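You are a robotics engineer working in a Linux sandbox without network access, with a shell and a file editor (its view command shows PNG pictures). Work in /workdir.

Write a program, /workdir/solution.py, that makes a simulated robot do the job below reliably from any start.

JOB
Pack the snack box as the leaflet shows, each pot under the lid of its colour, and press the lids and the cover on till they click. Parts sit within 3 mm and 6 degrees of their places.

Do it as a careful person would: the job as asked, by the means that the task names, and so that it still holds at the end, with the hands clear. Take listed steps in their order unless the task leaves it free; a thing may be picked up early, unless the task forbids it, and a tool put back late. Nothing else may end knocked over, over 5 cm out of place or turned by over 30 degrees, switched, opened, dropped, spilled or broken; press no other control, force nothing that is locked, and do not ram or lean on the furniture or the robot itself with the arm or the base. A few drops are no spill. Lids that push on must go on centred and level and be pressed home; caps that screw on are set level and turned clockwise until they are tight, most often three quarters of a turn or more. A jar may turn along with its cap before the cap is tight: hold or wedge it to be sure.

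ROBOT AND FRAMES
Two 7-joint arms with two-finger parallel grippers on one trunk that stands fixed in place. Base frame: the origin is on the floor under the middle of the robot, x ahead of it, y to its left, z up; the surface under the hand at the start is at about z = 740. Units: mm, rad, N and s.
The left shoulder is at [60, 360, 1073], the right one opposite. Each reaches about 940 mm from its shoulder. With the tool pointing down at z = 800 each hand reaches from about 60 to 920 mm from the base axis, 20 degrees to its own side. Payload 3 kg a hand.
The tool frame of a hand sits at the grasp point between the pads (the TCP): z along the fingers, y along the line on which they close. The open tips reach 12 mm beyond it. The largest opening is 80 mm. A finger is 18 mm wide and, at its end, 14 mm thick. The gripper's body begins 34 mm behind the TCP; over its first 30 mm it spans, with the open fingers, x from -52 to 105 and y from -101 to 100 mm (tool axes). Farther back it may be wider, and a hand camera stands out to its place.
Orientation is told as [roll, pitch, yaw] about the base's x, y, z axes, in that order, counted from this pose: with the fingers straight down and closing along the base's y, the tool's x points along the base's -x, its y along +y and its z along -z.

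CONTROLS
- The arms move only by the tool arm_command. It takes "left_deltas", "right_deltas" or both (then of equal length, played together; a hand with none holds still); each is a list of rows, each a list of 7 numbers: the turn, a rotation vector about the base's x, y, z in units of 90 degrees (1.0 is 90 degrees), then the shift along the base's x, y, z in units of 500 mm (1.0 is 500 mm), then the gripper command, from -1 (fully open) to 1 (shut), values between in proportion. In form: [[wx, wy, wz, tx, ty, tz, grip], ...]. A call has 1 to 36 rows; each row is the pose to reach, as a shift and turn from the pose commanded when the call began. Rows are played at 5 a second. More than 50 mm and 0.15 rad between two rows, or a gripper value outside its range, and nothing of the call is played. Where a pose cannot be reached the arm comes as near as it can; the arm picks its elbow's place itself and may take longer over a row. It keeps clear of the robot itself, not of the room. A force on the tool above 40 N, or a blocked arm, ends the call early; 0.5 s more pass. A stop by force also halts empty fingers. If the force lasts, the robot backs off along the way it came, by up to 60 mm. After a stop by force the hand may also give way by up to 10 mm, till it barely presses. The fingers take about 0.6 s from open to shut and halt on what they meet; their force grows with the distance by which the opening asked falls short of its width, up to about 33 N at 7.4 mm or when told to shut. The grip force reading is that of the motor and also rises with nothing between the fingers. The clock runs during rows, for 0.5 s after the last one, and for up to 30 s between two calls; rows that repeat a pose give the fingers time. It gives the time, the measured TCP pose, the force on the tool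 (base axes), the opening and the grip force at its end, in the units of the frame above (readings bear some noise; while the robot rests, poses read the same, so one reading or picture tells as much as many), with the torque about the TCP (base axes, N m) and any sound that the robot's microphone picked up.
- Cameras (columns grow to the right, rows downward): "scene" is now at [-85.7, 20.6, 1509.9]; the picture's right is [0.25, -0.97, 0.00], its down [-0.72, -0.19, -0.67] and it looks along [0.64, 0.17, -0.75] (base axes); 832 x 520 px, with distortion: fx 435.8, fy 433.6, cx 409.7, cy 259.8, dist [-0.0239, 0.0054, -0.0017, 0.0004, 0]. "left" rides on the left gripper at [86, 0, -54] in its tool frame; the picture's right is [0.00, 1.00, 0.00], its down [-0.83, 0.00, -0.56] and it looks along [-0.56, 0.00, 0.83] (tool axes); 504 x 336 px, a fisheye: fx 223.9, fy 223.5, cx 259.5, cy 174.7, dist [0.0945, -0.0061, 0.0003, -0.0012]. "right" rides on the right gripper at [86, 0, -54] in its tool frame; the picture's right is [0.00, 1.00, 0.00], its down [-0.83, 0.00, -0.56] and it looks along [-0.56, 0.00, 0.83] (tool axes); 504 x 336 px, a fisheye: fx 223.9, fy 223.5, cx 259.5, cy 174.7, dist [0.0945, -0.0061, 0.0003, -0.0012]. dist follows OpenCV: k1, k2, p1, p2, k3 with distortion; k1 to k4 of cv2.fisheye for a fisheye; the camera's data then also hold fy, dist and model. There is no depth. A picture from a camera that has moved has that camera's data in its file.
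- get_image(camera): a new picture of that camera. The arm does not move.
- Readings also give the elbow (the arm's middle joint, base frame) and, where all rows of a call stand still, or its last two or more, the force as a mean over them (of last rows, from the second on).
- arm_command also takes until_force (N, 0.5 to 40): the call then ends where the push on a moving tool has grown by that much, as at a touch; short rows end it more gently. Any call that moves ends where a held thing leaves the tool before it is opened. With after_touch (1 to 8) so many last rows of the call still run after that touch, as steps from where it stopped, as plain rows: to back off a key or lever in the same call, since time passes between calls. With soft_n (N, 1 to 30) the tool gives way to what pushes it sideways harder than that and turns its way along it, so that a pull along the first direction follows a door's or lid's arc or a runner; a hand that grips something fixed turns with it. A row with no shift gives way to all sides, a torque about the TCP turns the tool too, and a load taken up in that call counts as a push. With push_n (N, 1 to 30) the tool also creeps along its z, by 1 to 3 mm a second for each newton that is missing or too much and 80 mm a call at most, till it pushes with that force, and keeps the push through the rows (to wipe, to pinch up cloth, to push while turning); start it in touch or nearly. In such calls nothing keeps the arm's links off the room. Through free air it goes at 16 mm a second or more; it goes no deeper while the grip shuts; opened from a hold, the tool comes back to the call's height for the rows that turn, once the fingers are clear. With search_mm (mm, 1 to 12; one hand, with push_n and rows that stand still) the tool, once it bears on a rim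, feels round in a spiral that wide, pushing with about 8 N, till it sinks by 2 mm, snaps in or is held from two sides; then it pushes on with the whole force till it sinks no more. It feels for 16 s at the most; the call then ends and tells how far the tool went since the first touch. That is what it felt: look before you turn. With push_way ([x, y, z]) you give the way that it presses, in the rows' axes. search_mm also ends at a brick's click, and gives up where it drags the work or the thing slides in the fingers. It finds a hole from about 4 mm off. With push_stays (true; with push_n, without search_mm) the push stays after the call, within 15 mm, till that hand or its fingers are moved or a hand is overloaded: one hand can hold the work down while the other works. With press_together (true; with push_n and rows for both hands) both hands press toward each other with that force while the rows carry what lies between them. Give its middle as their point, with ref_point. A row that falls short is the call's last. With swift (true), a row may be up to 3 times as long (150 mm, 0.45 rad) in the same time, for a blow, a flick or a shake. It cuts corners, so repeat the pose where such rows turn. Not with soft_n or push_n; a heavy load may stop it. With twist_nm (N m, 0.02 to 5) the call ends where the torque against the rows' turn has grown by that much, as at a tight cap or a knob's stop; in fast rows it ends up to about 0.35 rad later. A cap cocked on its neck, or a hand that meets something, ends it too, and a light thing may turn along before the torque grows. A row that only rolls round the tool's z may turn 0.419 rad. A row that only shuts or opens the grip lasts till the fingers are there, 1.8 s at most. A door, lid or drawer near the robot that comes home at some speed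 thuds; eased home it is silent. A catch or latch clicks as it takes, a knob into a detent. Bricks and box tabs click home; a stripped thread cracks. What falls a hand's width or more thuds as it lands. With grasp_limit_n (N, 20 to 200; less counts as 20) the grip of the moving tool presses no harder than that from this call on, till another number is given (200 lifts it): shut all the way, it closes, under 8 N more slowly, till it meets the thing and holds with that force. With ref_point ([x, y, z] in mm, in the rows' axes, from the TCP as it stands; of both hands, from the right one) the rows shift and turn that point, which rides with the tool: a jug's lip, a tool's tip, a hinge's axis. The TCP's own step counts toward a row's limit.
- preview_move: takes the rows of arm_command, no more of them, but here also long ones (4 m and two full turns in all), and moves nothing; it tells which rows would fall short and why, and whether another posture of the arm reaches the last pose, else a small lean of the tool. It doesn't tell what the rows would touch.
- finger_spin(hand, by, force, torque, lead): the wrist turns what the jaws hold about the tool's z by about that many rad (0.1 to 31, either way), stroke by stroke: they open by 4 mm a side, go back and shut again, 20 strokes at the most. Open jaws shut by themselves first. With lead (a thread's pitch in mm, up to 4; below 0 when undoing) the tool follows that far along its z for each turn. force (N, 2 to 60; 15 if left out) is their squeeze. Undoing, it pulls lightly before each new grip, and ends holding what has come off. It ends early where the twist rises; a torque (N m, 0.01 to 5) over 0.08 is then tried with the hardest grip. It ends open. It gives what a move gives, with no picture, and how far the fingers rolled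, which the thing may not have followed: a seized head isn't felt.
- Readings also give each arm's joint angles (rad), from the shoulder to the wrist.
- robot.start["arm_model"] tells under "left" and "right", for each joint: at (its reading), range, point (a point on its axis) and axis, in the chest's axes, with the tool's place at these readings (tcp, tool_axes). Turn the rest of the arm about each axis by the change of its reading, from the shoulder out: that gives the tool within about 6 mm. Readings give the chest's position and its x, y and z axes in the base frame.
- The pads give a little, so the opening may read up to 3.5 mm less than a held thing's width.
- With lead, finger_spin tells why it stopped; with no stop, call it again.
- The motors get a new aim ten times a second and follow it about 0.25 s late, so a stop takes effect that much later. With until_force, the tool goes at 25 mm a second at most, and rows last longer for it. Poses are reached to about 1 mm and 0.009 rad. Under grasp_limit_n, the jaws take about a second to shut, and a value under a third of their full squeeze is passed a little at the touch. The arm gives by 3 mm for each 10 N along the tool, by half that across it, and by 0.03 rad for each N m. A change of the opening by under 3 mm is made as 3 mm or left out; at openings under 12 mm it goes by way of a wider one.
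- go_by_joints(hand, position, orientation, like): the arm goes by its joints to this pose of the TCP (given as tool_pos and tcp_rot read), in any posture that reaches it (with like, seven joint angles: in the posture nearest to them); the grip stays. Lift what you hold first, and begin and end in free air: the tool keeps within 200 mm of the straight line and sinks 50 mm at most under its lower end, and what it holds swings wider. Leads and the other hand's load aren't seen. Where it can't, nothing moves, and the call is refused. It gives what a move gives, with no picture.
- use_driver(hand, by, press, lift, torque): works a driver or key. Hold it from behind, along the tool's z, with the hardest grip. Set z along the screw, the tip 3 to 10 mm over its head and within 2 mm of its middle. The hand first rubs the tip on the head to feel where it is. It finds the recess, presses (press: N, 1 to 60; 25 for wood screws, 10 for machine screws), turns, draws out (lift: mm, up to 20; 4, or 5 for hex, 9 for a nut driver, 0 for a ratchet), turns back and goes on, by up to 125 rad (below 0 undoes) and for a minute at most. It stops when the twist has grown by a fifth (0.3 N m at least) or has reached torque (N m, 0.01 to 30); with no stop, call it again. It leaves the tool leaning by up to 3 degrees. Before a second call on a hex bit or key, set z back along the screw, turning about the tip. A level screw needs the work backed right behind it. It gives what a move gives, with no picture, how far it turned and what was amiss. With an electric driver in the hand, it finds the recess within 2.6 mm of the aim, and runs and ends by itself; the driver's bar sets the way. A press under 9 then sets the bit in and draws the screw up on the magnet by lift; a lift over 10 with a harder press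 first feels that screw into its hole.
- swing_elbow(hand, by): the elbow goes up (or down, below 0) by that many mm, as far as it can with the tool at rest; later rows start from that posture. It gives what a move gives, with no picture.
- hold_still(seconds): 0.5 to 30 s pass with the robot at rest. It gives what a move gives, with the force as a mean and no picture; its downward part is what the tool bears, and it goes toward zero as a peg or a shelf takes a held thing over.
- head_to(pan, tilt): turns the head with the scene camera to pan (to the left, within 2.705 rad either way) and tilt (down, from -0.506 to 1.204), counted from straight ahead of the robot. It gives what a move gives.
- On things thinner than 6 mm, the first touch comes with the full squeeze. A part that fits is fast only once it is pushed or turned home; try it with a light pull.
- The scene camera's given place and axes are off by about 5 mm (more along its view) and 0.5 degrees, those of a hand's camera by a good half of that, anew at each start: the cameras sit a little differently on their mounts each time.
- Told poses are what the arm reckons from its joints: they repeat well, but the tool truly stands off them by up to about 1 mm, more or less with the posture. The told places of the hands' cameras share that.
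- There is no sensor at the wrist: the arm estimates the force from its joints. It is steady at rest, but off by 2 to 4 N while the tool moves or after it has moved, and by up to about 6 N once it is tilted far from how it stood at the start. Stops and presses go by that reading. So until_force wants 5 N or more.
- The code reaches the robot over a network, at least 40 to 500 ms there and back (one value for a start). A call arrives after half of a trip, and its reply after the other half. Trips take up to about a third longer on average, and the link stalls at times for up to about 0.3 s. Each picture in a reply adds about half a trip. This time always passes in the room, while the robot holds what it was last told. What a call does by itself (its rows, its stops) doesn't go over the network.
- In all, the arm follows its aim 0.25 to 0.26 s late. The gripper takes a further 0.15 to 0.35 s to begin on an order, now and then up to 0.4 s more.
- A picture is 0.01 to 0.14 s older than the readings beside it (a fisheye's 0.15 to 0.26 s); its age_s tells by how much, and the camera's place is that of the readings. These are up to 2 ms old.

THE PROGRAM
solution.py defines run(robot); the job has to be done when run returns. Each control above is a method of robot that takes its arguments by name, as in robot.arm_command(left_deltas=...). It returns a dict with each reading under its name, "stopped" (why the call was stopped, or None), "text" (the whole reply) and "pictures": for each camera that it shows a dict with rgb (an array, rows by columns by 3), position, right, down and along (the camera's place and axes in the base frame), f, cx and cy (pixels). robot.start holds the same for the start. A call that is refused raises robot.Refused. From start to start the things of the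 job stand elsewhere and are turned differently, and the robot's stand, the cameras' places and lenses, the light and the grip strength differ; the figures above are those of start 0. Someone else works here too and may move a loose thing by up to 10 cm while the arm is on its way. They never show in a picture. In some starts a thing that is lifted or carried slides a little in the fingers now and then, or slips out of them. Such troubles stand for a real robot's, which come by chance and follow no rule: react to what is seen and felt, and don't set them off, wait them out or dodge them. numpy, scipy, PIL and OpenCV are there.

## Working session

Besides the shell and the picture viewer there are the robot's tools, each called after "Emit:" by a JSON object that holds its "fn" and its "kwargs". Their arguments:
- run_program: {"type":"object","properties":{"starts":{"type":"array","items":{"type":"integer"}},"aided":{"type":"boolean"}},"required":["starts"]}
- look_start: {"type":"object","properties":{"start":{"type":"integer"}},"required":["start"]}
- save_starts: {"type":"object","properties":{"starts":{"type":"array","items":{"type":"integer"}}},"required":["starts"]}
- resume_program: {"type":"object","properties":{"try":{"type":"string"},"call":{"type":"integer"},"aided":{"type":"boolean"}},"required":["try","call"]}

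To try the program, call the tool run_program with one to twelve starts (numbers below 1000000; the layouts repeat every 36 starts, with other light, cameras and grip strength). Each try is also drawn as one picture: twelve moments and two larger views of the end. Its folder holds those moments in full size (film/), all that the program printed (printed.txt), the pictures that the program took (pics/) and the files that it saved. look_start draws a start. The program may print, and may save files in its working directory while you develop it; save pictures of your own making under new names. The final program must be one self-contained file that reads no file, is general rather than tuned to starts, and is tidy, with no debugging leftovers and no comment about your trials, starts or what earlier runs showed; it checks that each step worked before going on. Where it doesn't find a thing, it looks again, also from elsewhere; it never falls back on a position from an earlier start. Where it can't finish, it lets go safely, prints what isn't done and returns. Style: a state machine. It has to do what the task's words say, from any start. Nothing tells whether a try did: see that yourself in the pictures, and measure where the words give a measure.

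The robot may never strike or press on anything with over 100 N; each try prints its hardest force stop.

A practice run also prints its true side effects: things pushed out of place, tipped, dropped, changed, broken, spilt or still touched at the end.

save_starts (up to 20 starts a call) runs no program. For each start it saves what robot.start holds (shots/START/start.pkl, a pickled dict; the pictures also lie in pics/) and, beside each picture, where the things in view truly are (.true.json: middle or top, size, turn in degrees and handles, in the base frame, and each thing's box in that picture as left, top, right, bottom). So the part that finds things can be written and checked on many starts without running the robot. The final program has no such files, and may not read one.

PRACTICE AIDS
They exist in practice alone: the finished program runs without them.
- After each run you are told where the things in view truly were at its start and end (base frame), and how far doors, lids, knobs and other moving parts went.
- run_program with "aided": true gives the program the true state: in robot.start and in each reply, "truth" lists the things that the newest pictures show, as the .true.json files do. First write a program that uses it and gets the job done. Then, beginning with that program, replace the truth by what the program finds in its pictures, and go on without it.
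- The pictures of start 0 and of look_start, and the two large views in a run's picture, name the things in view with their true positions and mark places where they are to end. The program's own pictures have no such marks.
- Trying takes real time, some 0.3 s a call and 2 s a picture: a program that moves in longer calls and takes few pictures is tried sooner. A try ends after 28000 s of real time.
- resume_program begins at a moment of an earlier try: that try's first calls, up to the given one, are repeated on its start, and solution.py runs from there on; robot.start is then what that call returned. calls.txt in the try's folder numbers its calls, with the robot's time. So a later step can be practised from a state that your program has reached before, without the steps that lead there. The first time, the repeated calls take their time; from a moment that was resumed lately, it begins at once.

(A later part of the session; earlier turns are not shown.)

```bash
cd /workdir && cat src/g_find.py src/e_arm.py
```

```text
class Finder:
    """Keeps the poses in the world up to date from pictures."""

    def __init__(self, world):
        self.world = world

    def peers(self, thing):
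        return [other for other in self.world.known(thing) if other.shape.colour == thing.shape.colour]

    def fit(self, thing, guess, views, doubt=FLAT, reaches=WIDE, screens=(), **options):
        if thing.kind and thing.kind.round and abs(guess[2, 2]) > 0.9:
            doubt = (*doubt[:5], 1e-3)
        peers = [(solid, peer.at) for peer in self.peers(thing) for solid in peer.shape.solids]
        return fit(thing.shape, guess, views, self.world.solids(thing) + list(screens), peers, doubt, reaches, **options)

    def refit(self, thing, views, doubt=FLAT, reaches=WIDE, screens=()):
        """Measures a thing anew. False if it isn't where it was."""
        result = self.fit(thing, thing.at, views, doubt, reaches, screens)
        if result.good:
            thing.at = result.at
        return result.good

    def anchor(self, views, screens=()):
        """Measures the box and pins the cameras to it, so that what else they show is measured from the box."""
        box = self.world.box
        views[0].doubt = np.full(6, 1e-5)
        result = self.fit(box, box.at, views, ANCHOR, WIDE, screens)
        if result.good:
            self.world.move_box(result.at)
            for view, camera in zip(views, result.cameras):
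                view.at, view.doubt = camera, views[0].doubt
        return result.good

    def plainest(self, thing, guess, views, doubts, margin, **options):
        """Fits a thing within each of the doubts; a later one counts only if it fits clearly better."""
        best = self.fit(thing, guess, views, doubts[0], **options)
        for doubt in doubts[1:]:
            result = self.fit(thing, guess, views, doubt, (24,) + WIDE, **options)
            if result.support > best.support + margin:
                best = result
        return best

    def in_hand(self, part, held, view, doubts):
        """The tool's pose in the part's frame after the part may have slid or turned, and how sure that is."""
        result = self.plainest(part, view.tool @ inverse(held), [view], doubts, 0.12, axes=view.tool[:3, :3], even=True)
        return inverse(result.at) @ view.tool if result.good else held, result.support

    def in_box(self, part, views):
        """Measures a part that has been set into the box. False if it isn't there."""
        guess = part.at.copy()
        guess[2, 3] = self.world.seat(part)[2, 3]
        result = self.plainest(part, guess, views, (SEATED, PERCHED), 0.25)
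        if result.good:
            part.at = result.at
        return result.good

    def score(self, thing, result, views):
        marks = apply(result.at, thing.shape.marks)
        return result.support * agreement(marks, views, thing.shape.colour).mean() ** 0.5 * (result.count >= 20)

    def locate(self, thing, views, near=None):
        """Searches the views for a thing, all over the table or near a place."""
        world, shape, kind = self.world, thing.shape, thing.kind
        rivals = self.peers(thing) + [other for other in world.known(thing) if other is world.leaflet
                                      or other.kind is COVER and shape.colour == "white"]
        views = [view.without(rivals) for view in views]
        spots = grid((280, 1080), (-600, 760), 9 if kind else 15)
        if near is not None:
            spots = spots[norm(spots - level(near)) < 220]
        turns = [pose()] if not thing.tumbled else [rest.turn for rest in kind.rests]
        turns = [spin @ turn for turn in turns for spin in spins(1 if kind and kind.round and abs(turn[2, 2]) > 0.9 else 36)]
        table = TABLE + 4 * (kind is DIVIDER and not thing.tumbled)
        best = 0.0, None
        for floors, doubt in [([table], FLAT)] + [(TABLE + np.array([4, 18, 32, 48]), FREE)] * thing.tumbled:
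            starts = [resting(shape, turn, floor) for turn in turns for floor in floors]
            for guess in guesses(shape, starts, spots, views, 10 if thing.tumbled else 5):
                close = closest(views, apply(guess, shape.middle))
                result = self.fit(thing, guess, close, doubt)
                score = self.score(thing, result, close) - 0.1 * (doubt is FREE)
                if score > best[0] and apply(result.at, shape.corners)[:, 2].min() > TABLE - 3:
                    best = score, result.at
            if best[0] > 0.65:
                break
        thing.at = best[1] if best[0] > 0.45 else None
        return thing.at is not None

    def locate_box(self, views):
        """Finds the box; if it was known, it is taken to be the same way round."""
        box, before = self.world.box, self.world.box.at
        found = self.locate(box, views)
        if before is not None:
            at, box.at = box.at, before
            if found:
                self.world.move_box(max((at @ spin for spin in spins(2)), key=lambda way: way[:3, 0] @ before[:3, 0]))
        return found

    def locate_white(self, views):
        """White tells little on a bright table, but that divider stands beside the yellow one in the drainer."""
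        world, (white, yellow) = self.world, self.world.parts[:2]
        best = 0.35, None, None
        for side in (1, -1) if yellow.at is not None else ():
            world.drainer.at = yellow.at @ pose((0, 21.75 * side, -4))
            guess = yellow.at @ pose(43.5 * side * Y)
            close = closest(views, apply(guess, white.shape.middle))
            result = self.fit(white, guess, close, (2, 2, 0.3, 0.002, 0.002, 0.02), NARROW)
            if self.score(white, result, close) > best[0]:
                best = self.score(white, result, close), result.at, world.drainer.at
        _, white.at, world.drainer.at = best

    def search(self, part, views, near):
        """Finds a lost part, upright or any other way up."""
        white, yellow = self.world.parts[:2]
        if part is white and not white.tumbled and self.locate(yellow, views, near):
            self.locate_white(views)
        if part.at is None and not self.locate(part, views, near) and not part.tumbled:
            part.tumbled = True
            part.tumbled = self.locate(part, views, near)

    def locate_all(self, views):
        """Large things first, so that they hide their own colour from the search for small ones."""
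        for kind in (POT, COVER, ICE, LID, CUTLERY, DIVIDER):
            for part in self.world.parts[1:]:
                if part.kind is kind and part.at is None:
                    self.locate(part, views)
        if self.world.parts[0].at is None:
            self.locate_white(views)


# ---------------------------------------------------------------- the arms

TIP = Solid(block(span(9), (0, 14), (-1, 12)))
SHANK = Solid(np.vstack([block(span(9), (0, 14), (-5, -1)), block(span(10), (8, 24), (-21, -20)),
                         block(span(10), (8, 30), (-35, -34))]))
PALM = Solid(block(span(21), span(102), (-105, -34)))
HOUSINGS = [Solid(block((-53, -20), span(18), (-79, -41))), Solid(block((20, 112), span(14), (-100, -58))),
            Solid(block((74, 112), span(14), (-81, -46))), Solid(lathe((50, -105), (50, -250)))]
FINGER_SKIN = np.vstack([skin(TIP, 4.5), skin(SHANK, 6)])
BODY_SKIN = np.vstack([skin(PALM, 17)] + [skin(solid, 12) for solid in HOUSINGS[:3]] + [skin(HOUSINGS[3], 35)])
DOWN = pose(turn=PI * Y)


def finger_poses(opening):
    return [spin @ pose(opening / 2 * Y) for spin in spins(2)]


def hand_skin(opening):
    return np.vstack([BODY_SKIN] + [apply(at, FINGER_SKIN) for at in finger_poses(opening)])


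def hand_solids(at, opening):
    return ([(solid, at @ finger) for finger in finger_poses(opening) for solid in (TIP, SHANK)]
            + [(solid, at) for solid in [PALM] + HOUSINGS])


def backed(tool, distance):
    return tool @ pose(-distance * Z)


class Dropped(Exception):
    """What the hand held has left it."""


class Reach:
    """What one arm can reach. The twist is the turn of its last joint from the middle of its range."""

    def __init__(self, side):
        self.side = side
        self.sign = 1 if side == "left" else -1
        self.shoulder = np.array([60, 360 * self.sign, 1073])
        self.park = pose((400, 520 * self.sign, 1000)) @ DOWN

    def outward(self, place, axis):
        way = place - 207 * axis - self.shoulder
        return unit(way - dot(way, axis)[..., None] * axis)

    def neutral(self, place, axis):
        way = self.outward(place, axis)
        return unit(way + self.sign * np.cross(axis, way))

    def twist(self, at):
        x, axis = at[..., :3, 0], at[..., :3, 2]
        zero = self.neutral(at[..., :3, 3], axis)
        return np.arctan2(dot(x, np.cross(axis, zero)), -dot(x, zero))

    def posed(self, place, axis, twist):
        x = -turned(-axis * twist) @ self.neutral(place, axis)
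        return frame(place, np.cross(axis, x), axis)

    def slack(self, at):
        """How far the arm is from being stretched out; negative where the pose is out of reach."""
        place, axis = at[..., :3, 3], at[..., :3, 2]
        stretch = norm(place - 207 * axis - 88 * self.outward(place, axis) - self.shoulder)
        return np.where((np.abs(self.twist(at)) < 2.68) & (stretch > 230), 715 - stretch, -99)

    def strain(self, at):
        """The cost of a pose to this arm."""
        slack = self.slack(at)
        return np.where(slack > 0, cramp(slack, 30) + 0.2 * self.twist(at) ** 2 - slack / 200 + 2, np.inf)

    def path(self, start, goal, step):
        """Poses up to `step` apart on a straight line, turning the way that the wrist allows."""
        swing = np.cross(start[:3, 2], goal[:3, 2])
        swing = unit(swing) * np.arctan2(norm(swing), start[:3, 2] @ goal[:3, 2])
        twists = self.twist(start), self.twist(goal)
        count = int(norm(goal[:3, 3] - start[:3, 3]) / step) + 1
        while True:
            poses = [self.posed((1 - s) * start[:3, 3] + s * goal[:3, 3], turned(s * swing) @ start[:3, 2],
                                (1 - s) * twists[0] + s * twists[1]) for s in np.linspace(0, 1, count + 1)]
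            turn = max(norm(turn_of(inverse(a) @ b)) for a, b in zip(poses, poses[1:]))
            if turn < 0.13 or count > 120:
                return poses[1:]
            count = int(count * turn / 0.125) + 1

    def course(self, start, stops, step):
        poses = [start]
        for stop in stops:
            poses += self.path(poses[-1], stop, step)
        return poses[1:]


def cramp(gap, wanted):
    """The cost of having less room than wanted."""
    return 6 * np.maximum(0, 1 - gap / wanted) ** 2


class Arm(Reach):
    """One arm with its gripper and camera. Both arms share the newest readings."""

    def __init__(self, robot, side, readings):
        super().__init__(side)
        self.robot, self.readings = robot, readings
        self.aim = self.at          # the pose last commanded, as far as it is known
        self.opening = 80.0
        self.load = 0.0             # the width of what it holds
        self.clicked = False
        self.eye = inverse(self.at) @ camera_pose(robot.start["pictures"][side])
        self.mount, self.doubt, self.gains = np.eye(4), (3, 0.006), None

    @property
    def at(self):
        at = pose(self.readings[self.side + "_tool_pos"])
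        at[:3, :3] = Rotation.from_euler("xyz", self.readings[self.side + "_tcp_rot"]).as_matrix() * (-1, 1, -1)
        return at

    @property
    def width(self):
        return self.readings[self.side + "_grip_width"]

    @property
    def force(self):
        return np.array(self.readings[self.side + "_contact_force"])

    def rows(self, poses):
        rows = [[*turn_of(at @ inverse(self.aim)) / (PI / 2), *(at - self.aim)[:3, 3] / 500, 1 - self.opening / 40]
                for at in poses]
        return {self.side + "_deltas": np.array(rows).tolist()}

    def play(self, poses, **options):
        """Goes through the poses. True if nothing stopped it."""
        while poses:
            turns = np.array([norm(turn_of(at @ inverse(self.aim))) for at in poses[:36]] + [PI])
            count = (turns > 2.8).argmax()
            reply = self.robot.arm_command(**self.rows(poses[:count]), **options)
            self.readings.update(reply)
            self.clicked |= "snap" in str(reply.get("heard"))
            aim, poses = poses[count - 1], poses[count:]
            shift, turn = (self.at - aim)[:3, 3], turn_of(self.at @ inverse(aim))
            share = 1 if reply["stopped"] or norm(shift) > 1.5 or norm(turn) > 0.015 else 0.25
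            self.aim = nudged(aim, share * shift, share * turn, aim[:3, 3])
            if self.load and (self.width < self.load / 2 or "left the tool" in str(reply["stopped"])):
                self.load = 0.0
                raise Dropped
            if reply["stopped"]:
                return False
        return True

    def move(self, *stops, step=35, feel=None):
        """Goes by the stops and comes to rest; with `feel` it ends at a touch of so many newtons."""
        poses = self.course(self.aim, stops, step)
        return self.play(poses + poses[-1:] * 2, **({"until_force": feel} if feel else {}))

    def reaches(self, *stops):
        """Whether the robot itself finds that the arm gets by these stops."""
        poses = self.course(self.aim, stops, 200)
        rows = self.rows(poses[::-len(poses) // 30][::-1])
        return not self.robot.preview_move(**rows).get(self.side + " hand would fall short")

    def shift(self, by, step=10, feel=None):
        return self.move(pose(by) @ self.aim, step=step, feel=feel)

    def open(self, opening):
        """Sets the fingers; 0 shuts them."""
        self.opening, self.load = float(np.clip(opening, 0, 80)), 0.0
        self.play([self.aim] * 7)

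    def look(self):
        picture = self.robot.get_image(camera=self.side)["pictures"][self.side]
        tool = camera_pose(picture) @ inverse(self.eye)
        view = View(picture, self.mount, self.doubt, self.gains, hand_solids(tool, self.width - 2)[:5])
        view.tool, self.gains = tool, view.gains
        return view

    def facing(self, target, distance, yaw):
        """The upright tool pose at which the camera has the target that far off, in the middle of its picture."""
        tool = pose(turn=yaw * Z) @ DOWN
        return pose(target - apply(tool @ self.eye, distance * Z)) @ tool
```

```bash
cd /workdir && cat src/f_plan.py src/b_parts.py
```

```text
# ---------------------------------------------------------------- planning

PITCHES = (0, 0.26, -0.26, 0.52, -0.52, 0.72, -0.72)
Aim = Enum("Aim", "PACK STAGE PASS DRAG")       # to its seat, to a better spot, to the other hand, nearer


@dataclass(eq=False)
class Grasp:
    tool: np.ndarray        # the tool in the part's frame as the fingers come down
    held: np.ndarray        # and once they have shut and drawn the part into line
    width: float
    openings: tuple         # roomiest first
    cost: float
    plain: bool             # good for setting the part into the box

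    def twin(self, twin):
        return Grasp(twin @ self.tool, twin @ self.held, self.width, self.openings, self.cost, self.plain)


@dataclass(eq=False)
class Pick:
    arm: Reach
    grasp: Grasp
    opening: float
    aim: Aim
    cost: float


def grasps_of(part):
    """The ways to grip a part, leaving out those that its twins give."""
    kind, result = part.kind, []
    for rest in kind.rests:
        upright = rest is kind.rests[0]
        back = inverse(resting(part.shape, rest.turn, 0))
        slants = [(0, 0)]
        if kind is DIVIDER and upright:
            slants += [(0, side * roll) for side in (1, -1) for roll in (0.07, 0.14, 0.2, 0.26)]
        elif kind in (ICE, CUTLERY):
            slants += [(side * skew, 0) for side in (1, -1) for skew in (0.45, 0.8)]
        for (rank, along), pitch, flip, (skew, roll) in itertools.product(
                enumerate(rest.alongs), PITCHES, spins(2), slants):
            if skew and abs(pitch) < 0.5 or roll and pitch:
                continue
            turn = flip @ pose(turn=(PI + pitch) * Y) @ pose(-3.5 * Z)
            height = max(rest.pads - 4 * (pitch != 0 and rest.pads > 30) + 10 * abs(roll),
                         (1 if rest.pads < 5 else 2) - apply(turn, TIP.points)[:, 2].min())
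            pads = back @ pose((along, 0, height))
            need = rest.width / np.cos(skew) + 18 * abs(np.tan(skew)) + 20 * abs(roll)
            unseen = kind is DIVIDER and inverse(pads @ turn)[0, 3] < -8
            result.append(Grasp(pads @ pose(turn=skew * Z + roll * X) @ turn, pads @ turn, rest.width,
                                tuple(min(need + spare, 80) for spare in (22, 14, 8, 5)),
                                0.5 * rank + 4 * abs(pitch) + 10 * abs(skew) + 40 * abs(roll) + 3 * unseen,
                                upright and not skew and (not pitch or kind is DIVIDER)))
    return result


class World:
    """The things as far as they are known, and the geometry of handling them."""

    def __init__(self, arms):
        self.arms = arms
        self.box = Thing("box", box_shape())
        self.leaflet = Thing("leaflet", leaflet_shape())
        self.drainer = Thing("drainer", drainer_shape())
        self.parts = packing_list()
        self.things = [self.box, self.leaflet, self.drainer] + self.parts
        self.grasps = {part: grasps_of(part) for part in self.parts}

    def other(self, arm):
        return next(other for other in self.arms if other is not arm)

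    def known(self, but=None):
        return [thing for thing in self.things if thing is not but and thing.at is not None]

    def solids(self, but=None):
        return [pair for thing in self.known(but) for pair in thing.solids()]

    def move_box(self, at):
        for part in self.parts:
            if part.packed:
                part.at = at @ inverse(self.box.at) @ part.at
        self.box.at = at

    def seat(self, part):
        """Where the part has to go: its place in the box, shifted with the part that it fits onto."""
        seat, base = self.box.at @ part.seat, part.base
        if base is None or not base.packed or part.clicked:
            return seat
        shift = level(apply(base.at, base.shape.top) - apply(self.box.at @ base.seat, base.shape.top))
        return pose(shift / 2 if part.kind is DIVIDER else shift) @ seat

    def misfit(self, part):
        """How far the part is off its place, as a share of the 3 mm and 6 degrees allowed."""
        off = inverse(self.box.at @ part.seat) @ part.at
        angle = lean(off[:3, 2]) if part.kind.round else min(norm(turn_of(off @ twin)) for twin in part.kind.twins)
        return max(norm(apply(off, part.shape.middle) - part.shape.middle) / 3, angle / np.radians(6))

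    # ---- room

    def gap(self, points, but=None):
        """The least distance, up to 30 mm, from the points to any thing but one."""
        least, low, high = 30.0, points.min(0) - 30, points.max(0) + 30
        for thing in self.known(but):
            corners = apply(thing.at, thing.shape.corners)
            if (corners.max(0) > low).all() and (corners.min(0) < high).all():
                near = ((points < corners.max(0) + 30) & (points > corners.min(0) - 30)).all(1)
                least = solid_gap(points[near], thing.solids(), least)
        return least

    def room(self, tool, opening, but=None):
        """The hand's least distance from things on its way straight down to that pose."""
        points = apply(tool, hand_skin(opening))
        if points[:, 2].min() < TABLE + 0.5:
            return -9
        least = self.gap(points, but)
        return least if least < -2 else min(least, self.gap(np.vstack([points + up * Z for up in (9, 20, 36, 60)]), but))

    def route(self, arm, start, goal, points):
        """Stops that take the points (in the tool's frame) up, over all things and down to the goal."""
        best = -np.inf, None
        for inward, height in itertools.product((0, 90, 180), range(780, 1041, 20)):
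            ends = [raised(at, max(0, height - at[2, 3])) for at in (start, goal)]
            vias = [pose(inward * unit(level(arm.shoulder - at[:3, 3]))) @ at for at in ends
                    if inward and arm.slack(at) < 200]
            poses = arm.course(ends[0], vias + ends[1:], 30)
            least = min(min(self.gap(swept), swept[:, 2].min() - TABLE) for swept in (apply(at, points) for at in poses))
            if least > best[0] + 2 and min(map(arm.slack, ends)) > -5:
                best = least, ends[:1] + vias + ends[1:]
            if best[0] >= 18:
                break
        return (best[1] or []) + [goal]

    # ---- grasps

    def seating(self, part, arm, held):
        """The cost and the twin with which the arm, holding the part so, sets it in best."""
        twins = np.array(part.kind.twins)
        tools = self.seat(part) @ twins @ held
        costs = np.where(lean(-tools[:, :3, 2]) < 0.8, arm.strain(tools) + cramp(arm.slack(tools), 25), np.inf)
        best = np.inf, None
        for index in np.argsort(costs):
            if costs[index] >= best[0]:
                break
            room = self.room(tools[index], part.kind.release - 3, part)
            if room > -1.8 and costs[index] + cramp(room, 4) < best[0]:
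                best = costs[index] + cramp(room, 4), twins[index]
        return best

    def options(self, part, at, plain):
        """The grasps of the part at that pose that an arm reaches, cheapest first: (cost, arm, grasp, twin)."""
        grasps = [grasp for grasp in self.grasps[part] if grasp.plain or not plain]
        tools = at @ np.array(part.kind.twins) @ np.array([grasp.tool for grasp in grasps])[:, None]
        tilt = np.abs(tools[..., 2, 1])
        own = np.where((tools[..., 2, 2] < -0.68) & (tilt < 0.35), [[grasp.cost] for grasp in grasps] + 8 * tilt, np.inf)
        costs = np.array([own + arm.strain(tools) for arm in self.arms])
        for side, index, twin in zip(*np.unravel_index(np.argsort(costs, axis=None), costs.shape)):
            if np.isinf(costs[side, index, twin]):
                return
            yield costs[side, index, twin], self.arms[side], grasps[index], part.kind.twins[twin]

    def opening_for(self, part, grasp):
        """The cost of the room round that grasp, and the opening that gives most of it."""
        best, least = (np.inf, None), -1.8 if self.misfit(part) < 4 else 1
        for opening in grasp.openings:
            room = self.room(part.at @ grasp.tool, opening)
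            if room > least and cramp(room, 7) < best[0]:
                best = cramp(room, 7), opening
            if room >= (opening - grasp.openings[-1]) / 2 + 2 or room < -8:
                break
        return best

    def direct_pick(self, part):
        """The best grasp with which one arm takes the part from where it is to its seat."""
        best, least, seatings = None, np.inf, {}
        for cost, arm, grasp, twin in self.options(part, part.at, True):
            if cost > least - 1:
                break
            if (arm, grasp) not in seatings:
                seatings[arm, grasp] = self.seating(part, arm, grasp.held)[0]
            if cost + seatings[arm, grasp] < least - 0.5:
                extra, opening = self.opening_for(part, grasp.twin(twin))
                if cost + extra + seatings[arm, grasp] < least:
                    least = cost + extra + seatings[arm, grasp]
                    best = Pick(arm, grasp.twin(twin), opening, Aim.PACK, cost + extra)
        return best

    def pick(self, part):
        """The best grasp of the part: one that packs it, else one that brings it nearer to that."""
        best = self.direct_pick(part)
        for cost, arm, grasp, twin in self.options(part, part.at, False):
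            upright = max(-(other @ grasp.held)[2, 2] for other in part.kind.twins) > 0.7
            aim, cost = (Aim.STAGE, cost + 8) if upright and part.kind is not DIVIDER else (Aim.PASS, cost + 25)
            if best and cost > best.cost + (17 if aim is Aim.PASS else 0):
                break
            if best is None or cost < best.cost:
                extra, opening = self.opening_for(part, grasp.twin(twin))
                if cost + extra < (best.cost if best else np.inf) and (
                        aim is Aim.STAGE or self.partner(part, self.other(arm), grasp.held, grasp.width)):
                    best = Pick(arm, grasp.twin(twin), opening, aim, cost + extra)
        return best or self.drag_pick(part)

    def drag_pick(self, part):
        """For a flat part beyond any grasp: the shut fingertips bear on it at a slant."""
        if part.kind not in (LID, CUTLERY):
            return None
        arm = min(self.arms, key=lambda arm: norm(arm.shoulder - part.middle))
        outward = heading(part.middle - arm.shoulder)
        spot = (part.middle - 8 * bearing(outward) if part.kind.round else apply(part.at, (-8, 0, 0)))
        spot[2] = apply(part.at, part.shape.corners)[:, 2].max()
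        best = None
        for aside, slant, twist in itertools.product((0, 0.3, -0.3, 0.6, -0.6), (0.45, 0.6, 0.75), np.arange(-2.6, 2.7, 0.2)):
            tool = arm.posed(spot, np.sin(slant) * bearing(outward + aside) - np.cos(slant) * Z, twist)
            tips = apply(tool, np.vstack([apply(at, TIP.points) for at in finger_poses(0)]))
            lowest = tips[tips[:, 2] < tips[:, 2].min() + 1].mean(0)
            tool = pose(spot - lowest) @ tool
            cost = arm.strain(tool)
            if cost < (best.cost if best else np.inf):
                room = self.room(tool, 0, part)
                if room > 3 and cost + cramp(room, 8) < (best.cost if best else np.inf):
                    touch = inverse(part.at) @ tool
                    best = Pick(arm, Grasp(touch, touch, 0, (0,), 0, False), 0, Aim.DRAG, cost + cramp(room, 8))
        return best

    def drag_way(self, part, arm, tool):
        """The freest way along the table toward the arm."""
        points = np.vstack([apply(part.at, part.shape.skin), apply(tool, hand_skin(0))])
        ways = [(length * bearing(heading(arm.shoulder - part.middle) + aside), length * np.cos(aside))
                for length in (100, 70, 40) for aside in (0, 0.3, -0.3, 0.6, -0.6, 0.9, -0.9)]
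        return max(ways, key=lambda way: way[1] + 20 * min(
            8, *(self.gap(points + share * way[0], part) for share in (0.25, 0.5, 0.75, 1))))[0]

    def staging(self, part, arm, held):
        """The nearest free pose at which the arm can set the part down so that it is easy to pack."""
        spots = grid((400, 721), (-420, 561), 35)
        twin = max(part.kind.twins, key=lambda twin: -(twin @ held)[2, 2])
        upright = resting(part.shape, pose()) @ twin
        best, before = (np.inf, None), part.at
        for spot in spots[np.argsort(norm(spots - level(arm.at[:3, 3])))]:
            for spin in spins(8):
                part.at = pose(spot) @ spin @ upright
                tool = part.at @ held
                if arm.strain(tool) > 3 or self.gap(apply(part.at, part.shape.skin), part) < 25:
                    continue
                if self.room(tool, 70, part) > 10:
                    pick = self.direct_pick(part)
                    if pick and pick.cost < best[0]:
                        best = pick.cost, part.at
            if best[0] < 4:
                break
        part.at = before
        return best[1]

    def partner(self, part, taker, held, width):
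        """A plain grasp with which the taker gets the part from the hand that holds it so."""
        giver, best = hand_solids(held, width + 14), (np.inf, None)
        for grasp in self.grasps[part]:
            if not grasp.plain or grasp.cost > best[0] or not np.allclose(grasp.tool, grasp.held):
                continue
            if part.kind is DIVIDER and self.seating(part, taker, grasp.held)[1] is None:
                continue
            for twin in part.kind.twins:
                way = np.vstack([apply(backed(twin @ grasp.held, back), hand_skin(grasp.openings[1])) for back in (0, 25)])
                gap = solid_gap(way, giver)
                if gap > 4 and grasp.cost + cramp(gap, 20) < best[0]:
                    best = grasp.cost + cramp(gap, 20), grasp.twin(twin)
        return best[1]

    def meetings(self, giver, held, taken):
        """Poses of the part in mid-air at which both hands reach it, the easiest first."""
        taker = self.other(giver)
        across = unit((backed(taken, 150) - backed(held, 150))[:3, 3])
        middle = (held + taken)[:3, 3] / 2
        aligned = inverse(frame(middle, across, unit(np.cross(across, (0.3, 0.5, 0.8)))))
        found = []
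        for yaw, roll, x in itertools.product((0, 0.4, -0.4), np.arange(0, 2 * PI, PI / 12), (480, 560)):
            at = pose((x, 0, 960), yaw * Z) @ pose(turn=roll * Y) @ pose(turn=(giver.sign + 1) * PI / 2 * Z) @ aligned
            cost = sum(arm.strain(at @ tool) + lean(-(at @ tool)[:3, 2]) ** 4 / 2
                       for arm, tool in ((giver, held), (taker, taken)))
            if cost < 20:
                found.append((cost, at))
        return [at for _, at in sorted(found, key=lambda entry: entry[0])]


# ---------------------------------------------------------------- the things

def span(half):
    return -half, half


def spins(count):
    return [pose(turn=2 * PI * k / count * Z) for k in range(count)]


def skin(solid, spacing):
    """Points all over the surface of a solid, about `spacing` apart."""
    axes = [np.linspace(a, b, int((b - a) / spacing + 1.99)) for a, b in zip(solid.low, solid.high)]
    points = np.stack(np.meshgrid(*axes), -1).reshape(-1, 3)
    points = points[np.abs(solid.gap(points)) < 0.7 * spacing]
    for _ in range(3):
        heights = points @ solid.planes[:, :3].T + solid.planes[:, 3]
        points = points - solid.planes[heights.argmax(1), :3] * heights.max(1, keepdims=True)
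    return points


class Shape:
    """`solids` make the coloured outline; `bulk` is what stands in the way."""

    def __init__(self, colour, solids, bulk=None):
        self.colour = colour
        self.solids = [Solid(points) for points in solids]
        self.bulk = self.solids if bulk is None else [Solid(points) for points in bulk]
        corners = np.vstack(solids)
        self.middle = (corners.min(0) + corners.max(0)) / 2
        self.radius = norm(corners - self.middle).max()
        self.top = corners[:, 2].max() * Z
        self.corners = np.vstack([solid.points for solid in self.bulk])
        self.skin = np.vstack([skin(solid, 8) for solid in self.bulk])
        inner = np.vstack([s.middle + (skin(s, 6) - s.middle) * np.clip(1 - 5 / (s.high - s.low), 0.2, 0.9)
                           for s in self.solids])
        marks = [inner[0]]
        while len(marks) < 28:
            marks.append(inner[norm(inner[:, None] - marks).min(1).argmax()])
        self.marks = np.array(marks)


def resting(shape, turn, floor=TABLE):
    """The pose at that turn with its middle over the origin and its lowest point on the floor."""
    at = turn @ pose(-shape.middle)
    return raised(at, floor - apply(at, shape.corners)[:, 2].min())


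def box_shape():
    """The box: its x runs toward the cutlery bay."""
    outside = [lathe((3.7, 0), (5.2, 1.5), (5.2, 18.7), (4.7, 19.8), (3.7, 20.2), half=(114.3, 61.2)),
               lathe((4.2, 17), (4.2, 26.2), (3.7, 27.2), (2.7, 27.7), half=(112.5, 59.45))]
    bulk = [block(span(120), span(67), (0, 4))]
    for side in (-1, 1):
        bulk += [block(sorted((113 * side, 117 * side)), span(64), (0, 30)),
                 block(span(117), sorted((60 * side, 64 * side)), (0, 30))]
    bulk += [block((x, x + 4), span(60), (0, 30)) for x in (15, 43)]
    bulk += [block((52, 108), (y - 3, y + 3), (0, 28)) for y in (6, -46)]
    return Shape("teal", outside, bulk)


def divider_shape(colour, half, bridge):
    wings = [block(sorted((2.5 * side, half * side)), span(2.05), (0, 30), 0.5) for side in (-1, 1)]
    return Shape(colour, wings + [block(span(8), span(2.05), bridge, 0.5)])


def cutlery_shape(colour, *head):
    return Shape(colour, [block((-57, 18), span(7), (0, 12), 3.2), block((16, 24), span(4.5), (5, 8))] + list(head))


def cover_shape():
    """Only the handle has a colour."""
    handle = [block(span(49.9), span(8.75), (60.5, 73), 3.9)]
    handle += [block(sorted((36.6 * side, 47.3 * side)), span(7.5), (44.2, 65)) for side in (-1, 1)]
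    return Shape("teal", handle, handle + [block(span(120.5), span(67.5), (0, 44.2))])


@dataclass
class Rest:
    """A way in which a part can lie, its long axis along x, and how it is gripped then."""
    turn: np.ndarray
    pads: float             # height of the middle of the pads
    width: float            # between the pads
    alongs: tuple = (0,)    # where along x it may be gripped, best first


@dataclass(eq=False)
class Kind:
    """How a sort of part is handled. Its long axis is its x, and upright it stands on z = 0."""
    rests: list             # upright first
    twins: list             # turns that leave it the same
    entry: float            # how far above its seat it comes to the mouth
    hover: float            # how far above its seat the aim is taken
    release: float          # the opening that lets go of it in the box
    round: bool = False
    clicks: bool = False


def bar_rests(upright, on_side, alongs):
    return [Rest(pose(turn=quarters * PI / 2 * X), *grip, alongs)
            for quarters, grip in ((0, upright), (1, on_side), (3, on_side), (2, upright))]


OVER = pose(turn=PI * X)
HALF_TURNS = spins(2) + [raised(spin @ OVER, 46.1) for spin in spins(2)]
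DIVIDER = Kind(bar_rests((23, 4), (4, 30), (0, 16, -16, 34, -34, 48, -48)), spins(2), 31, 45, 12)
ICE = Kind(bar_rests((39, 22.5), (14, 46), (0, 20, -20, 42, -42))[:2], HALF_TURNS, 27, 45, 30)
CUTLERY = Kind([Rest(pose(), 11.5, 14, (-16, -24, -6, -34, -46, 8))], spins(1), 8, 40, 18.5)
POT = Kind([Rest(pose(), 41, 54), Rest(OVER, 34, 48), Rest(pose(turn=1.48 * Y), 25, 52, (-9, 9))],
           spins(24), 31, 62, 59, round=True)
LID = Kind([Rest(pose(), 10.5, 55.5), Rest(OVER, 10.5, 55.5)], spins(24), 9, 50, 61, round=True, clicks=True)
COVER = Kind([Rest(pose(), 66, 18)], spins(2), 36, 50, 40, clicks=True)


@dataclass(eq=False)
class Thing:
    name: str
    shape: Shape
    kind: Kind = None
    seat: np.ndarray = None         # its place in the frame of the box
    base: "Thing" = None            # the part that it fits onto
    at: np.ndarray = None           # where it is, if that is known
    packed: bool = False
    clicked: bool = False
    tumbled: bool = False           # it may lie any way up
    tries: int = 0

    @property
    def middle(self):
        return apply(self.at, self.shape.middle)

    def solids(self):
        return [] if self.at is None else [(solid, self.at) for solid in self.shape.bulk]


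def packing_list():
    """The parts in the order of the leaflet."""
    across = PI / 2 * Z
    bowl = lathe((1, 9.1), (0.85, 6.4), (0.4, 3.7)) * (19.9, 11.4, 1) + (36.3, 0, 0)
    tines = [block((34, 56.8), (y - 2.3, y + 2.3), (4.6, 7.6), 0.8) for y in (-8.6, 0, 8.6)]
    white = Thing("white divider", divider_shape("white", 63.5, (0, 15)), DIVIDER, pose((-49, 0, 4)))
    parts = [
        white,
        Thing("yellow divider", divider_shape("yellow", 59.5, (15, 30)), DIVIDER, pose((-49, 0, 4), across), white),
        Thing("ice pack", Shape("blue", [block(span(58.5), span(11.3), (0, 46.1), 5.5)]), ICE,
              pose((31, 0, 4), across)),
        Thing("spoon", cutlery_shape("green", bowl), CUTLERY, pose((64, 0, 28), across)),
        Thing("fork", cutlery_shape("orange", block((22, 38), span(10.9), (4.6, 7.6), 1), *tines), CUTLERY,
              pose((96, 0, 28), across)),
    ]
    cells = {"red": (-82, 31), "green": (-16, 31), "yellow": (-82, -31), "purple": (-16, -31)}
    cup = [lathe((21, 0), (23, 2), (25.6, 36)), lathe((27, 35), (27, 36.4), (23.5, 44))]
    disc = [lathe((27.6, 0), (27.6, 9.3), (26.8, 10.2))]
    pots = [Thing(f"{colour} pot", Shape(colour, cup), POT, pose((*cell, 4))) for colour, cell in cells.items()]
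    lids = [Thing(f"{pot.shape.colour} lid", Shape(pot.shape.colour, disc), LID, raised(pot.seat, 37), pot)
            for pot in pots]
    return parts + pots + lids + [Thing("cover", cover_shape(), COVER, pose((0, 0, 18)))]


def leaflet_shape():
    """The leaflet's board, leaning back toward its x."""
    return Shape("white", [apply(pose(turn=0.43 * Y), block((0, 5), span(215), (0, 310)))])


def drainer_shape():
    return Shape("white", [block(span(50), span(35), (0, 13))])
```

```bash
cd /workdir && cat src/c_view.py src/d_fit.py
```

```text
# ---------------------------------------------------------------- pictures

WOOD = np.array([0.16, -0.36])      # log of red and of blue over green, after white balance
HUES = {                            # middle and half width of the hue in degrees, least saturation
    "red": (25, 20, 0.24), "orange": (53, 13, 0.31), "yellow": (80, 12, 0.29),
    "green": (143, 32, 0.14), "teal": (198, 15, 0.13), "blue": (232, 18, 0.08),
    "purple": (298, 42, 0.06),
}


def ramp(value):
    return np.clip(value + 0.5, 0, 1)


def likeness(rgb, colour):
    """How well each pixel has that colour, from 0 to 1."""
    total = rgb.sum(-1) + 15
    a = (rgb[..., 0] - rgb[..., 1]) / total
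    b = (rgb[..., 0] + rgb[..., 1] - 2 * rgb[..., 2]) / total / 3 ** 0.5
    saturation = np.hypot(a, b)
    if colour == "white":
        return ramp((0.065 - np.hypot(a - 0.015, b - 0.04)) / 0.03) * ramp((total - 170) / 60)
    if colour == "wood":
        return ramp((0.07 - np.hypot(a - 0.065, b - 0.17)) / 0.03)
    hue, width, least = HUES[colour]
    off = np.abs(np.degrees(wrap(np.arctan2(b, a) - np.radians(hue))))
    return ramp((width - off) / 8) * ramp((saturation - least) / 0.06)


def sample(image, pixels):
    flat = pixels.reshape(-1, 2).astype(np.float32)
    padded = np.vstack([flat, np.zeros((-len(flat) % 1024 or 1024, 2), np.float32)])
    values = cv2.remap(image, padded.reshape(-1, 1024, 2), None, cv2.INTER_LINEAR)
    return values.reshape((-1,) + image.shape[2:])[:len(flat)].reshape(pixels.shape[:-1] + image.shape[2:])


def camera_pose(picture):
    left, _, right = np.linalg.svd(np.column_stack([picture[key] for key in ("right", "down", "along")]))
    return frame(picture["position"], *(left @ right).T[1:])


class View:
    """A picture with its camera. `doubt` is how far off the camera may be (mm, rad);
    `screens` are the posed solids of the robot that hide a part of it."""

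    def __init__(self, picture, mount, doubt, gains=None, screens=()):
        self.rgb = picture["rgb"].astype(np.float32)
        self.at = camera_pose(picture) @ mount
        self.tool = None
        self.focal = np.array([picture["f"], picture["fy"]])
        self.centre = np.array([picture["cx"], picture["cy"]])
        self.lens = picture["dist"]
        self.fisheye = picture["model"] == "fisheye"
        self.doubt = np.repeat(doubt, 3)
        self.screens = list(screens)
        self.masks, self.claimed = {}, None
        self.gains = self.balance() if gains is None else gains
        self.rgb *= self.gains

    def balance(self):
        """Gains that give the table top its standard tint."""
        pixels, inside = self.project(grid((380, 800), (-400, 500), 8, TABLE))
        logs = np.log(sample(cv2.blur(self.rgb, (3, 3)), pixels[inside]) + 3)
        tints = logs[:, [0, 2]] - logs[:, [1]]
        crowd = (norm(tints[::20, None] - tints[::4]) < 0.06).sum(1) * (norm(tints[::20] - WOOD) < 0.3)
        tint = tints[::20][(crowd * np.exp(-3 * tints[::20, 1])).argmax()]
        red, blue = np.exp(WOOD - np.median(tints[norm(tints - tint) < 0.09], axis=0))
        return np.array([red, 1, blue], np.float32)

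    def project(self, points, at=None):
        """Pixels of the points, and whether each lies in the picture."""
        x, y, z = np.moveaxis(apply(inverse(self.at if at is None else at), points), -1, 0)
        k = self.lens
        radius = np.hypot(x, y) + 1e-9
        angle = np.arctan2(radius, z)
        if self.fisheye:
            gain = angle * np.polyval([k[3], k[2], k[1], k[0], 1], np.minimum(angle, 1.3) ** 2) / radius
            u, v = gain * x, gain * y
        else:
            a, b = x / np.maximum(z, radius / 3), y / np.maximum(z, radius / 3)
            square = a * a + b * b
            gain = np.polyval([k[4], k[1], k[0], 1], square)
            u = a * gain + 2 * k[2] * a * b + k[3] * (square + 2 * a * a)
            v = b * gain + 2 * k[3] * a * b + k[2] * (square + 2 * b * b)
        pixels = np.stack([u, v], -1) * self.focal + self.centre
        height, width = self.rgb.shape[:2]
        inside = (pixels > 2).all(-1) & (pixels < [width - 3, height - 3]).all(-1) & (angle < 1.0)
        return pixels, inside

    def mask(self, colour):
        if colour not in self.masks:
            self.masks[colour] = likeness(cv2.GaussianBlur(self.rgb, (0, 0), 0.6), colour).astype(np.float32)
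        return self.masks[colour]

    def without(self, things):
        """A copy of this view that tells nothing where those things are."""
        view = copy.copy(self)
        view.claimed = np.zeros(self.rgb.shape[:2], np.uint8)
        for thing in things:
            pixels, inside = self.project(apply(thing.at, thing.shape.skin))
            if inside.any():
                cv2.fillConvexPoly(view.claimed, cv2.convexHull(pixels[inside].round().astype(np.int32)), 1)
        view.claimed = cv2.dilate(view.claimed, np.ones((7, 7), np.uint8))
        return view

    def shows(self, points, colour):
        """The likeness to that colour at each point, and whether the picture tells of that point."""
        pixels, inside = self.project(points)
        if self.claimed is not None:
            inside &= sample(self.claimed, pixels) == 0
        return sample(self.mask(colour), pixels) * inside, inside

    def hidden(self, points, others, depth=0.985):
        """Whether one of the (solid, pose) pairs is on the ray to each point, within that share of its length."""
        result = np.zeros(len(points), bool)
        for solid, at in others:
            back = inverse(at)
            result |= solid.entry(apply(back, self.at[:3, 3]), apply(back, points)) < depth
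        return result

    def in_line(self, others, point, radius):
        """Those of the (solid, pose) pairs that lie near the ray to a point."""
        ray = unit(point - self.at[:3, 3])
        return [(solid, at) for solid, at in others
                if norm(np.cross(ray, apply(at, solid.middle) - point)) < solid.radius + radius]

    def outline(self, shape, at, others, peers, camera, spacing=4):
        """The outline of a shape where neither the robot nor the others hide it and no peers, which have
        its own colour, are behind it: points, outward normals and mm per pixel."""
        eye = apply(inverse(at), camera[:3, 3])
        pixel = 1 / self.focal[0]
        step = np.clip(shape.radius / norm(eye - shape.middle) / 25, 1.5 * pixel, spacing * pixel)
        points, normals = [], []
        for solid in shape.solids:
            rim, out = solid.outline(eye, step)
            beyond = rim + out * norm(rim - eye)[:, None] * pixel * 1.5
            bare = np.ones(len(rim), bool)
            for other in shape.solids:
                if other is not solid:
                    bare &= np.isinf(other.entry(eye, beyond))
            points.append(rim[bare])
            normals.append(out[bare])
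        points, normals = apply(at, np.vstack(points)), np.vstack(normals) @ at[:3, :3].T
        scale = norm(points - camera[:3, 3]) * pixel
        seen = self.project(points, camera)[1]
        for shift in (-2, 2):
            seen[seen] &= ~self.hidden((points + normals * scale[:, None] * shift)[seen], self.screens + others)
        seen[seen] &= ~self.hidden((points + normals * scale[:, None] * 3)[seen], peers, np.inf)
        return points[seen], normals[seen], scale[seen]

    def edges(self, points, normals, scale, colour, reach, camera):
        """Looks along each normal, `reach` pixels either way, for the end of that colour.
        Gives how many pixels out it lies, and whether there is one."""
        steps = np.arange(-reach - 4, reach + 4.1, 0.5)
        pixels, inside = self.project(points[:, None] + (normals * scale[:, None])[:, None] * steps[:, None], camera)
        like = sample(self.mask(colour), pixels)
        inner = np.maximum(like[:, 1:-15], (like[:, 3:-13] + like[:, 5:-11]) / 2)
        outer = (like[:, 11:-5] + like[:, 14:-2]) / 2
        fall = (inner - outer) * inside[:, 14:-2] * inside[:, 2:-14]
        sharp = like[:, 6:-10] - like[:, 10:-6]
        best = (np.minimum(fall, 0.7) + 0.4 * sharp - 0.25 * np.abs(steps[8:-8]) / reach).argmax(1)
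        rows = np.arange(len(points))
        window = best[:, None] + np.arange(1, 16)
        colours = sample(self.rgb, pixels[rows[:, None], window])
        way = unit(colours[:, :5].mean(1) - colours[:, -5:].mean(1))
        slope = dot(colours[:, :-2] - colours[:, 2:], way[:, None]) * np.hanning(19)[3:-3] ** 0.5
        weight = np.maximum(slope - 0.5 * slope.max(1, keepdims=True), 0) + 1e-9
        offset = (weight * steps[window[:, 1:-1]]).sum(1) / weight.sum(1)
        return offset, fall[rows, best] > 0.4


# ---------------------------------------------------------------- finding things

FLAT = (20, 20, 0.3, 0.002, 0.002, 0.4)         # how far a pose may be off: on the table,
ANCHOR = (10, 10, 0.7, 0.003, 0.003, 0.1)       # the box before a camera that is taken as exact,
SEATED = (3, 3, 0.2, 0.02, 0.02, 0.05)          # on its seat,
PERCHED = (3, 3, 3, 0.1, 0.1, 0.05)             # caught above its seat,
HELD = (1.5, 0.5, 0.5, 0.001, 0.005, 0.005)     # in the fingers, along the tool's axes,
SAGGED = (1.5, 0.5, 4, 0.001, 0.005, 0.005)     # slid down in them,
TIPPED = (3, 0.5, 1, 0.001, 0.15, 0.005)        # turned in them,
SWUNG = (3, 0.5, 4, 0.001, 0.15, 0.005)         # both,
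FREE = (15, 15, 15, 0.3, 0.3, 0.3)              # anywhere
WIDE, NARROW = (16, 10, 6, 3, 2), (7, 4, 2, 2)  # reach of the edge search, round by round


@dataclass
class Fit:
    at: np.ndarray
    support: float          # the share of the visible outline that the pictures bear out
    count: int              # on so many points
    cameras: list
    mount: np.ndarray

    @property
    def good(self):
        return self.support > 0.5 and self.count >= 15


def fit(shape, guess, views, others, peers, doubt=FLAT, reaches=WIDE, axes=np.eye(3), calibrate=False, even=False):
    """Moves the shape, within its doubt along the axes, till its outline lies on the edges in the views.
    Each camera may give within its own doubt, and gloss may make all its edges seem a little in or
    out; with `calibrate` the cameras also share an unknown error of the mount. With `even` a short edge
    counts as much as a long one."""
    pivot = apply(guess, shape.middle)
    near = [[view.in_line(pairs, pivot, shape.radius + 15) for pairs in (others, peers)] for view in views]
    spread = np.concatenate([doubt, [3, 3, 7, 0.008, 0.008, 0.008] if calibrate else np.full(6, 1e-6)]
                            + [np.append(view.doubt, 0.4) for view in views])
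    state = np.zeros(len(spread))

    def unpack():
        mount = pose(state[6:9], state[9:12])
        return (nudged(guess, axes @ state[:3], axes @ state[3:6], pivot), mount,
                [view.at @ mount @ pose(own[:3], own[3:6]) for view, own in zip(views, state[12:].reshape(-1, 7))])

    for reach in reaches:
        at, mount, cameras = unpack()
        rows, offsets, shares, count, total = [np.zeros((0, len(state)))], [[]], [[]], 0, 1e-9
        for index, (view, camera) in enumerate(zip(views, cameras)):
            points, normals, scale = view.outline(shape, at, *near[index], camera, 1.5 if even else 4)
            if len(points) < 5:
                continue
            offset, found = view.edges(points, normals, scale, shape.colour, reach, camera)
            share = 8 / (normals @ normals.T > 0.9).sum(1) if even else np.ones(len(points))
            count, total = count + len(points), total + share.sum()
            row = np.zeros((len(points), len(state)))
            row[:, :6] = np.hstack([normals @ axes, np.cross(points - apply(at, shape.middle), normals) @ axes])
            own = np.hstack([normals @ camera[:3, :3], np.cross(points - camera[:3, 3], normals) @ camera[:3, :3]])
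            row[:, 6:12] = row[:, 12 + 7 * index:18 + 7 * index] = -own
            row[:, 18 + 7 * index] = scale
            rows.append((row / scale[:, None])[found])
            offsets.append(offset[found] - state[18 + 7 * index])
            shares.append(share[found])
        rows, offsets, shares = np.vstack(rows) * spread, np.concatenate(offsets), np.concatenate(shares)
        step = np.zeros(len(state))
        for tolerance in np.geomspace(reach, max(0.7, reach / 5), 5):
            weight = shares / (1 + ((offsets - rows @ step) / tolerance) ** 2) ** 2 / (1.5 * tolerance) ** 2
            step = np.linalg.solve(rows.T @ (rows * weight[:, None]) + np.eye(len(state)),
                                   rows.T @ (weight * offsets) - state / spread)
        state += step * spread
    at, mount, cameras = unpack()
    return Fit(at, shares[np.abs(offsets - rows @ step) < 1.1].sum() / total, count, cameras, mount)


def agreement(points, views, colour):
    """The mean likeness to that colour over the views that have the points."""
    total, count = np.zeros(points.shape[:-1]), np.zeros(points.shape[:-1])
    for view in views:
        like, inside = view.shows(points, colour)
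        total, count = total + like, count + inside
    return total / np.maximum(count + 0.3, 1)


def guesses(shape, starts, spots, views, count):
    """The likeliest of the `starts` poses shifted to the spots: those that lie on their colour."""
    found = []
    for height in {round(apply(start, shape.middle)[2], 1) for start in starts}:
        middles = spots + height * Z
        like = agreement(middles, views, shape.colour)
        shifts = level(middles)[np.argsort(-like)[:min(400, (like > 0.15).sum())]]
        for start in starts:
            if len(shifts) and round(apply(start, shape.middle)[2], 1) == height:
                scores = agreement(apply(start, shape.marks) + shifts[:, None], views, shape.colour).mean(1)
                for _ in range(4):
                    best = scores.argmax()
                    found.append((scores[best], pose(shifts[best]) @ start))
                    scores[norm(shifts - shifts[best]) < 25] = 0
    kept = []
    for score, at in sorted(found, key=lambda entry: -entry[0]):
        if score > 0.2 and len(kept) < count and not any(alike(shape, at, other) for other in kept):
            kept.append(at)
    return kept


def alike(shape, one, other):
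    """Whether two poses are so near each other that a fit from either ends the same."""
    distance = norm(apply(one, shape.marks) - apply(other, shape.marks))
    return distance.max() < 18


def find_leaflet(views):
    """The leaflet's foot is a straight line of its width with paper behind, and table before and beside it."""
    paper = apply(pose(turn=0.43 * Y), [(0, y, z) for y in np.linspace(-205, 205, 14) for z in (8, 40)])
    table = [(-10, y, 0) for y in np.linspace(-205, 205, 14)]
    table += [(x, y, 0) for x in (-5, 15) for y in (-260, -245, -230, 230, 245, 260)]
    spots = grid((650, 1100), (-350, 550), 11, TABLE)
    spots = spots[agreement(spots + (10, 0, 15), views, "white") * agreement(spots - (15, 0, 0), views, "wood") > 0.05]
    best = 0.3, None
    for yaw in np.arange(-0.7, 0.71, 0.04) if len(spots) else ():
        turn = pose(turn=yaw * Z)
        scores = (agreement(apply(turn, paper) + spots[:, None], views, "white").mean(1)
                  * agreement(apply(turn, table) + spots[:, None], views, "wood").mean(1)) ** 0.5
        if scores.max() > best[0]:
            best = scores.max(), pose(spots[scores.argmax()]) @ turn
    return best[1]


def bay_contrast(at, views):
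    """How much the brightness changes along the box where its two cross walls should be."""
    lines = apply(at, np.stack(np.meshgrid(np.arange(8, 55.0), np.arange(-45, 46.0, 5), 29), -1)[:, :, 0])
    total = 0
    for view in views:
        pixels, inside = view.project(lines)
        if inside.all():
            total += np.abs(np.diff(np.median(np.log(sample(view.rgb, pixels).sum(-1) + 10), axis=0))).sum()
    return total


def closest(views, point, count=4):
    """The views that show that point largest."""
    views = [view for view in views if view.project(point)[1] and not view.hidden(point[None], view.screens)[0]]
    return sorted(views, key=lambda view: norm(view.at[:3, 3] - point) / view.focal[0] * (1 + view.doubt[0] / 5))[:count]
```

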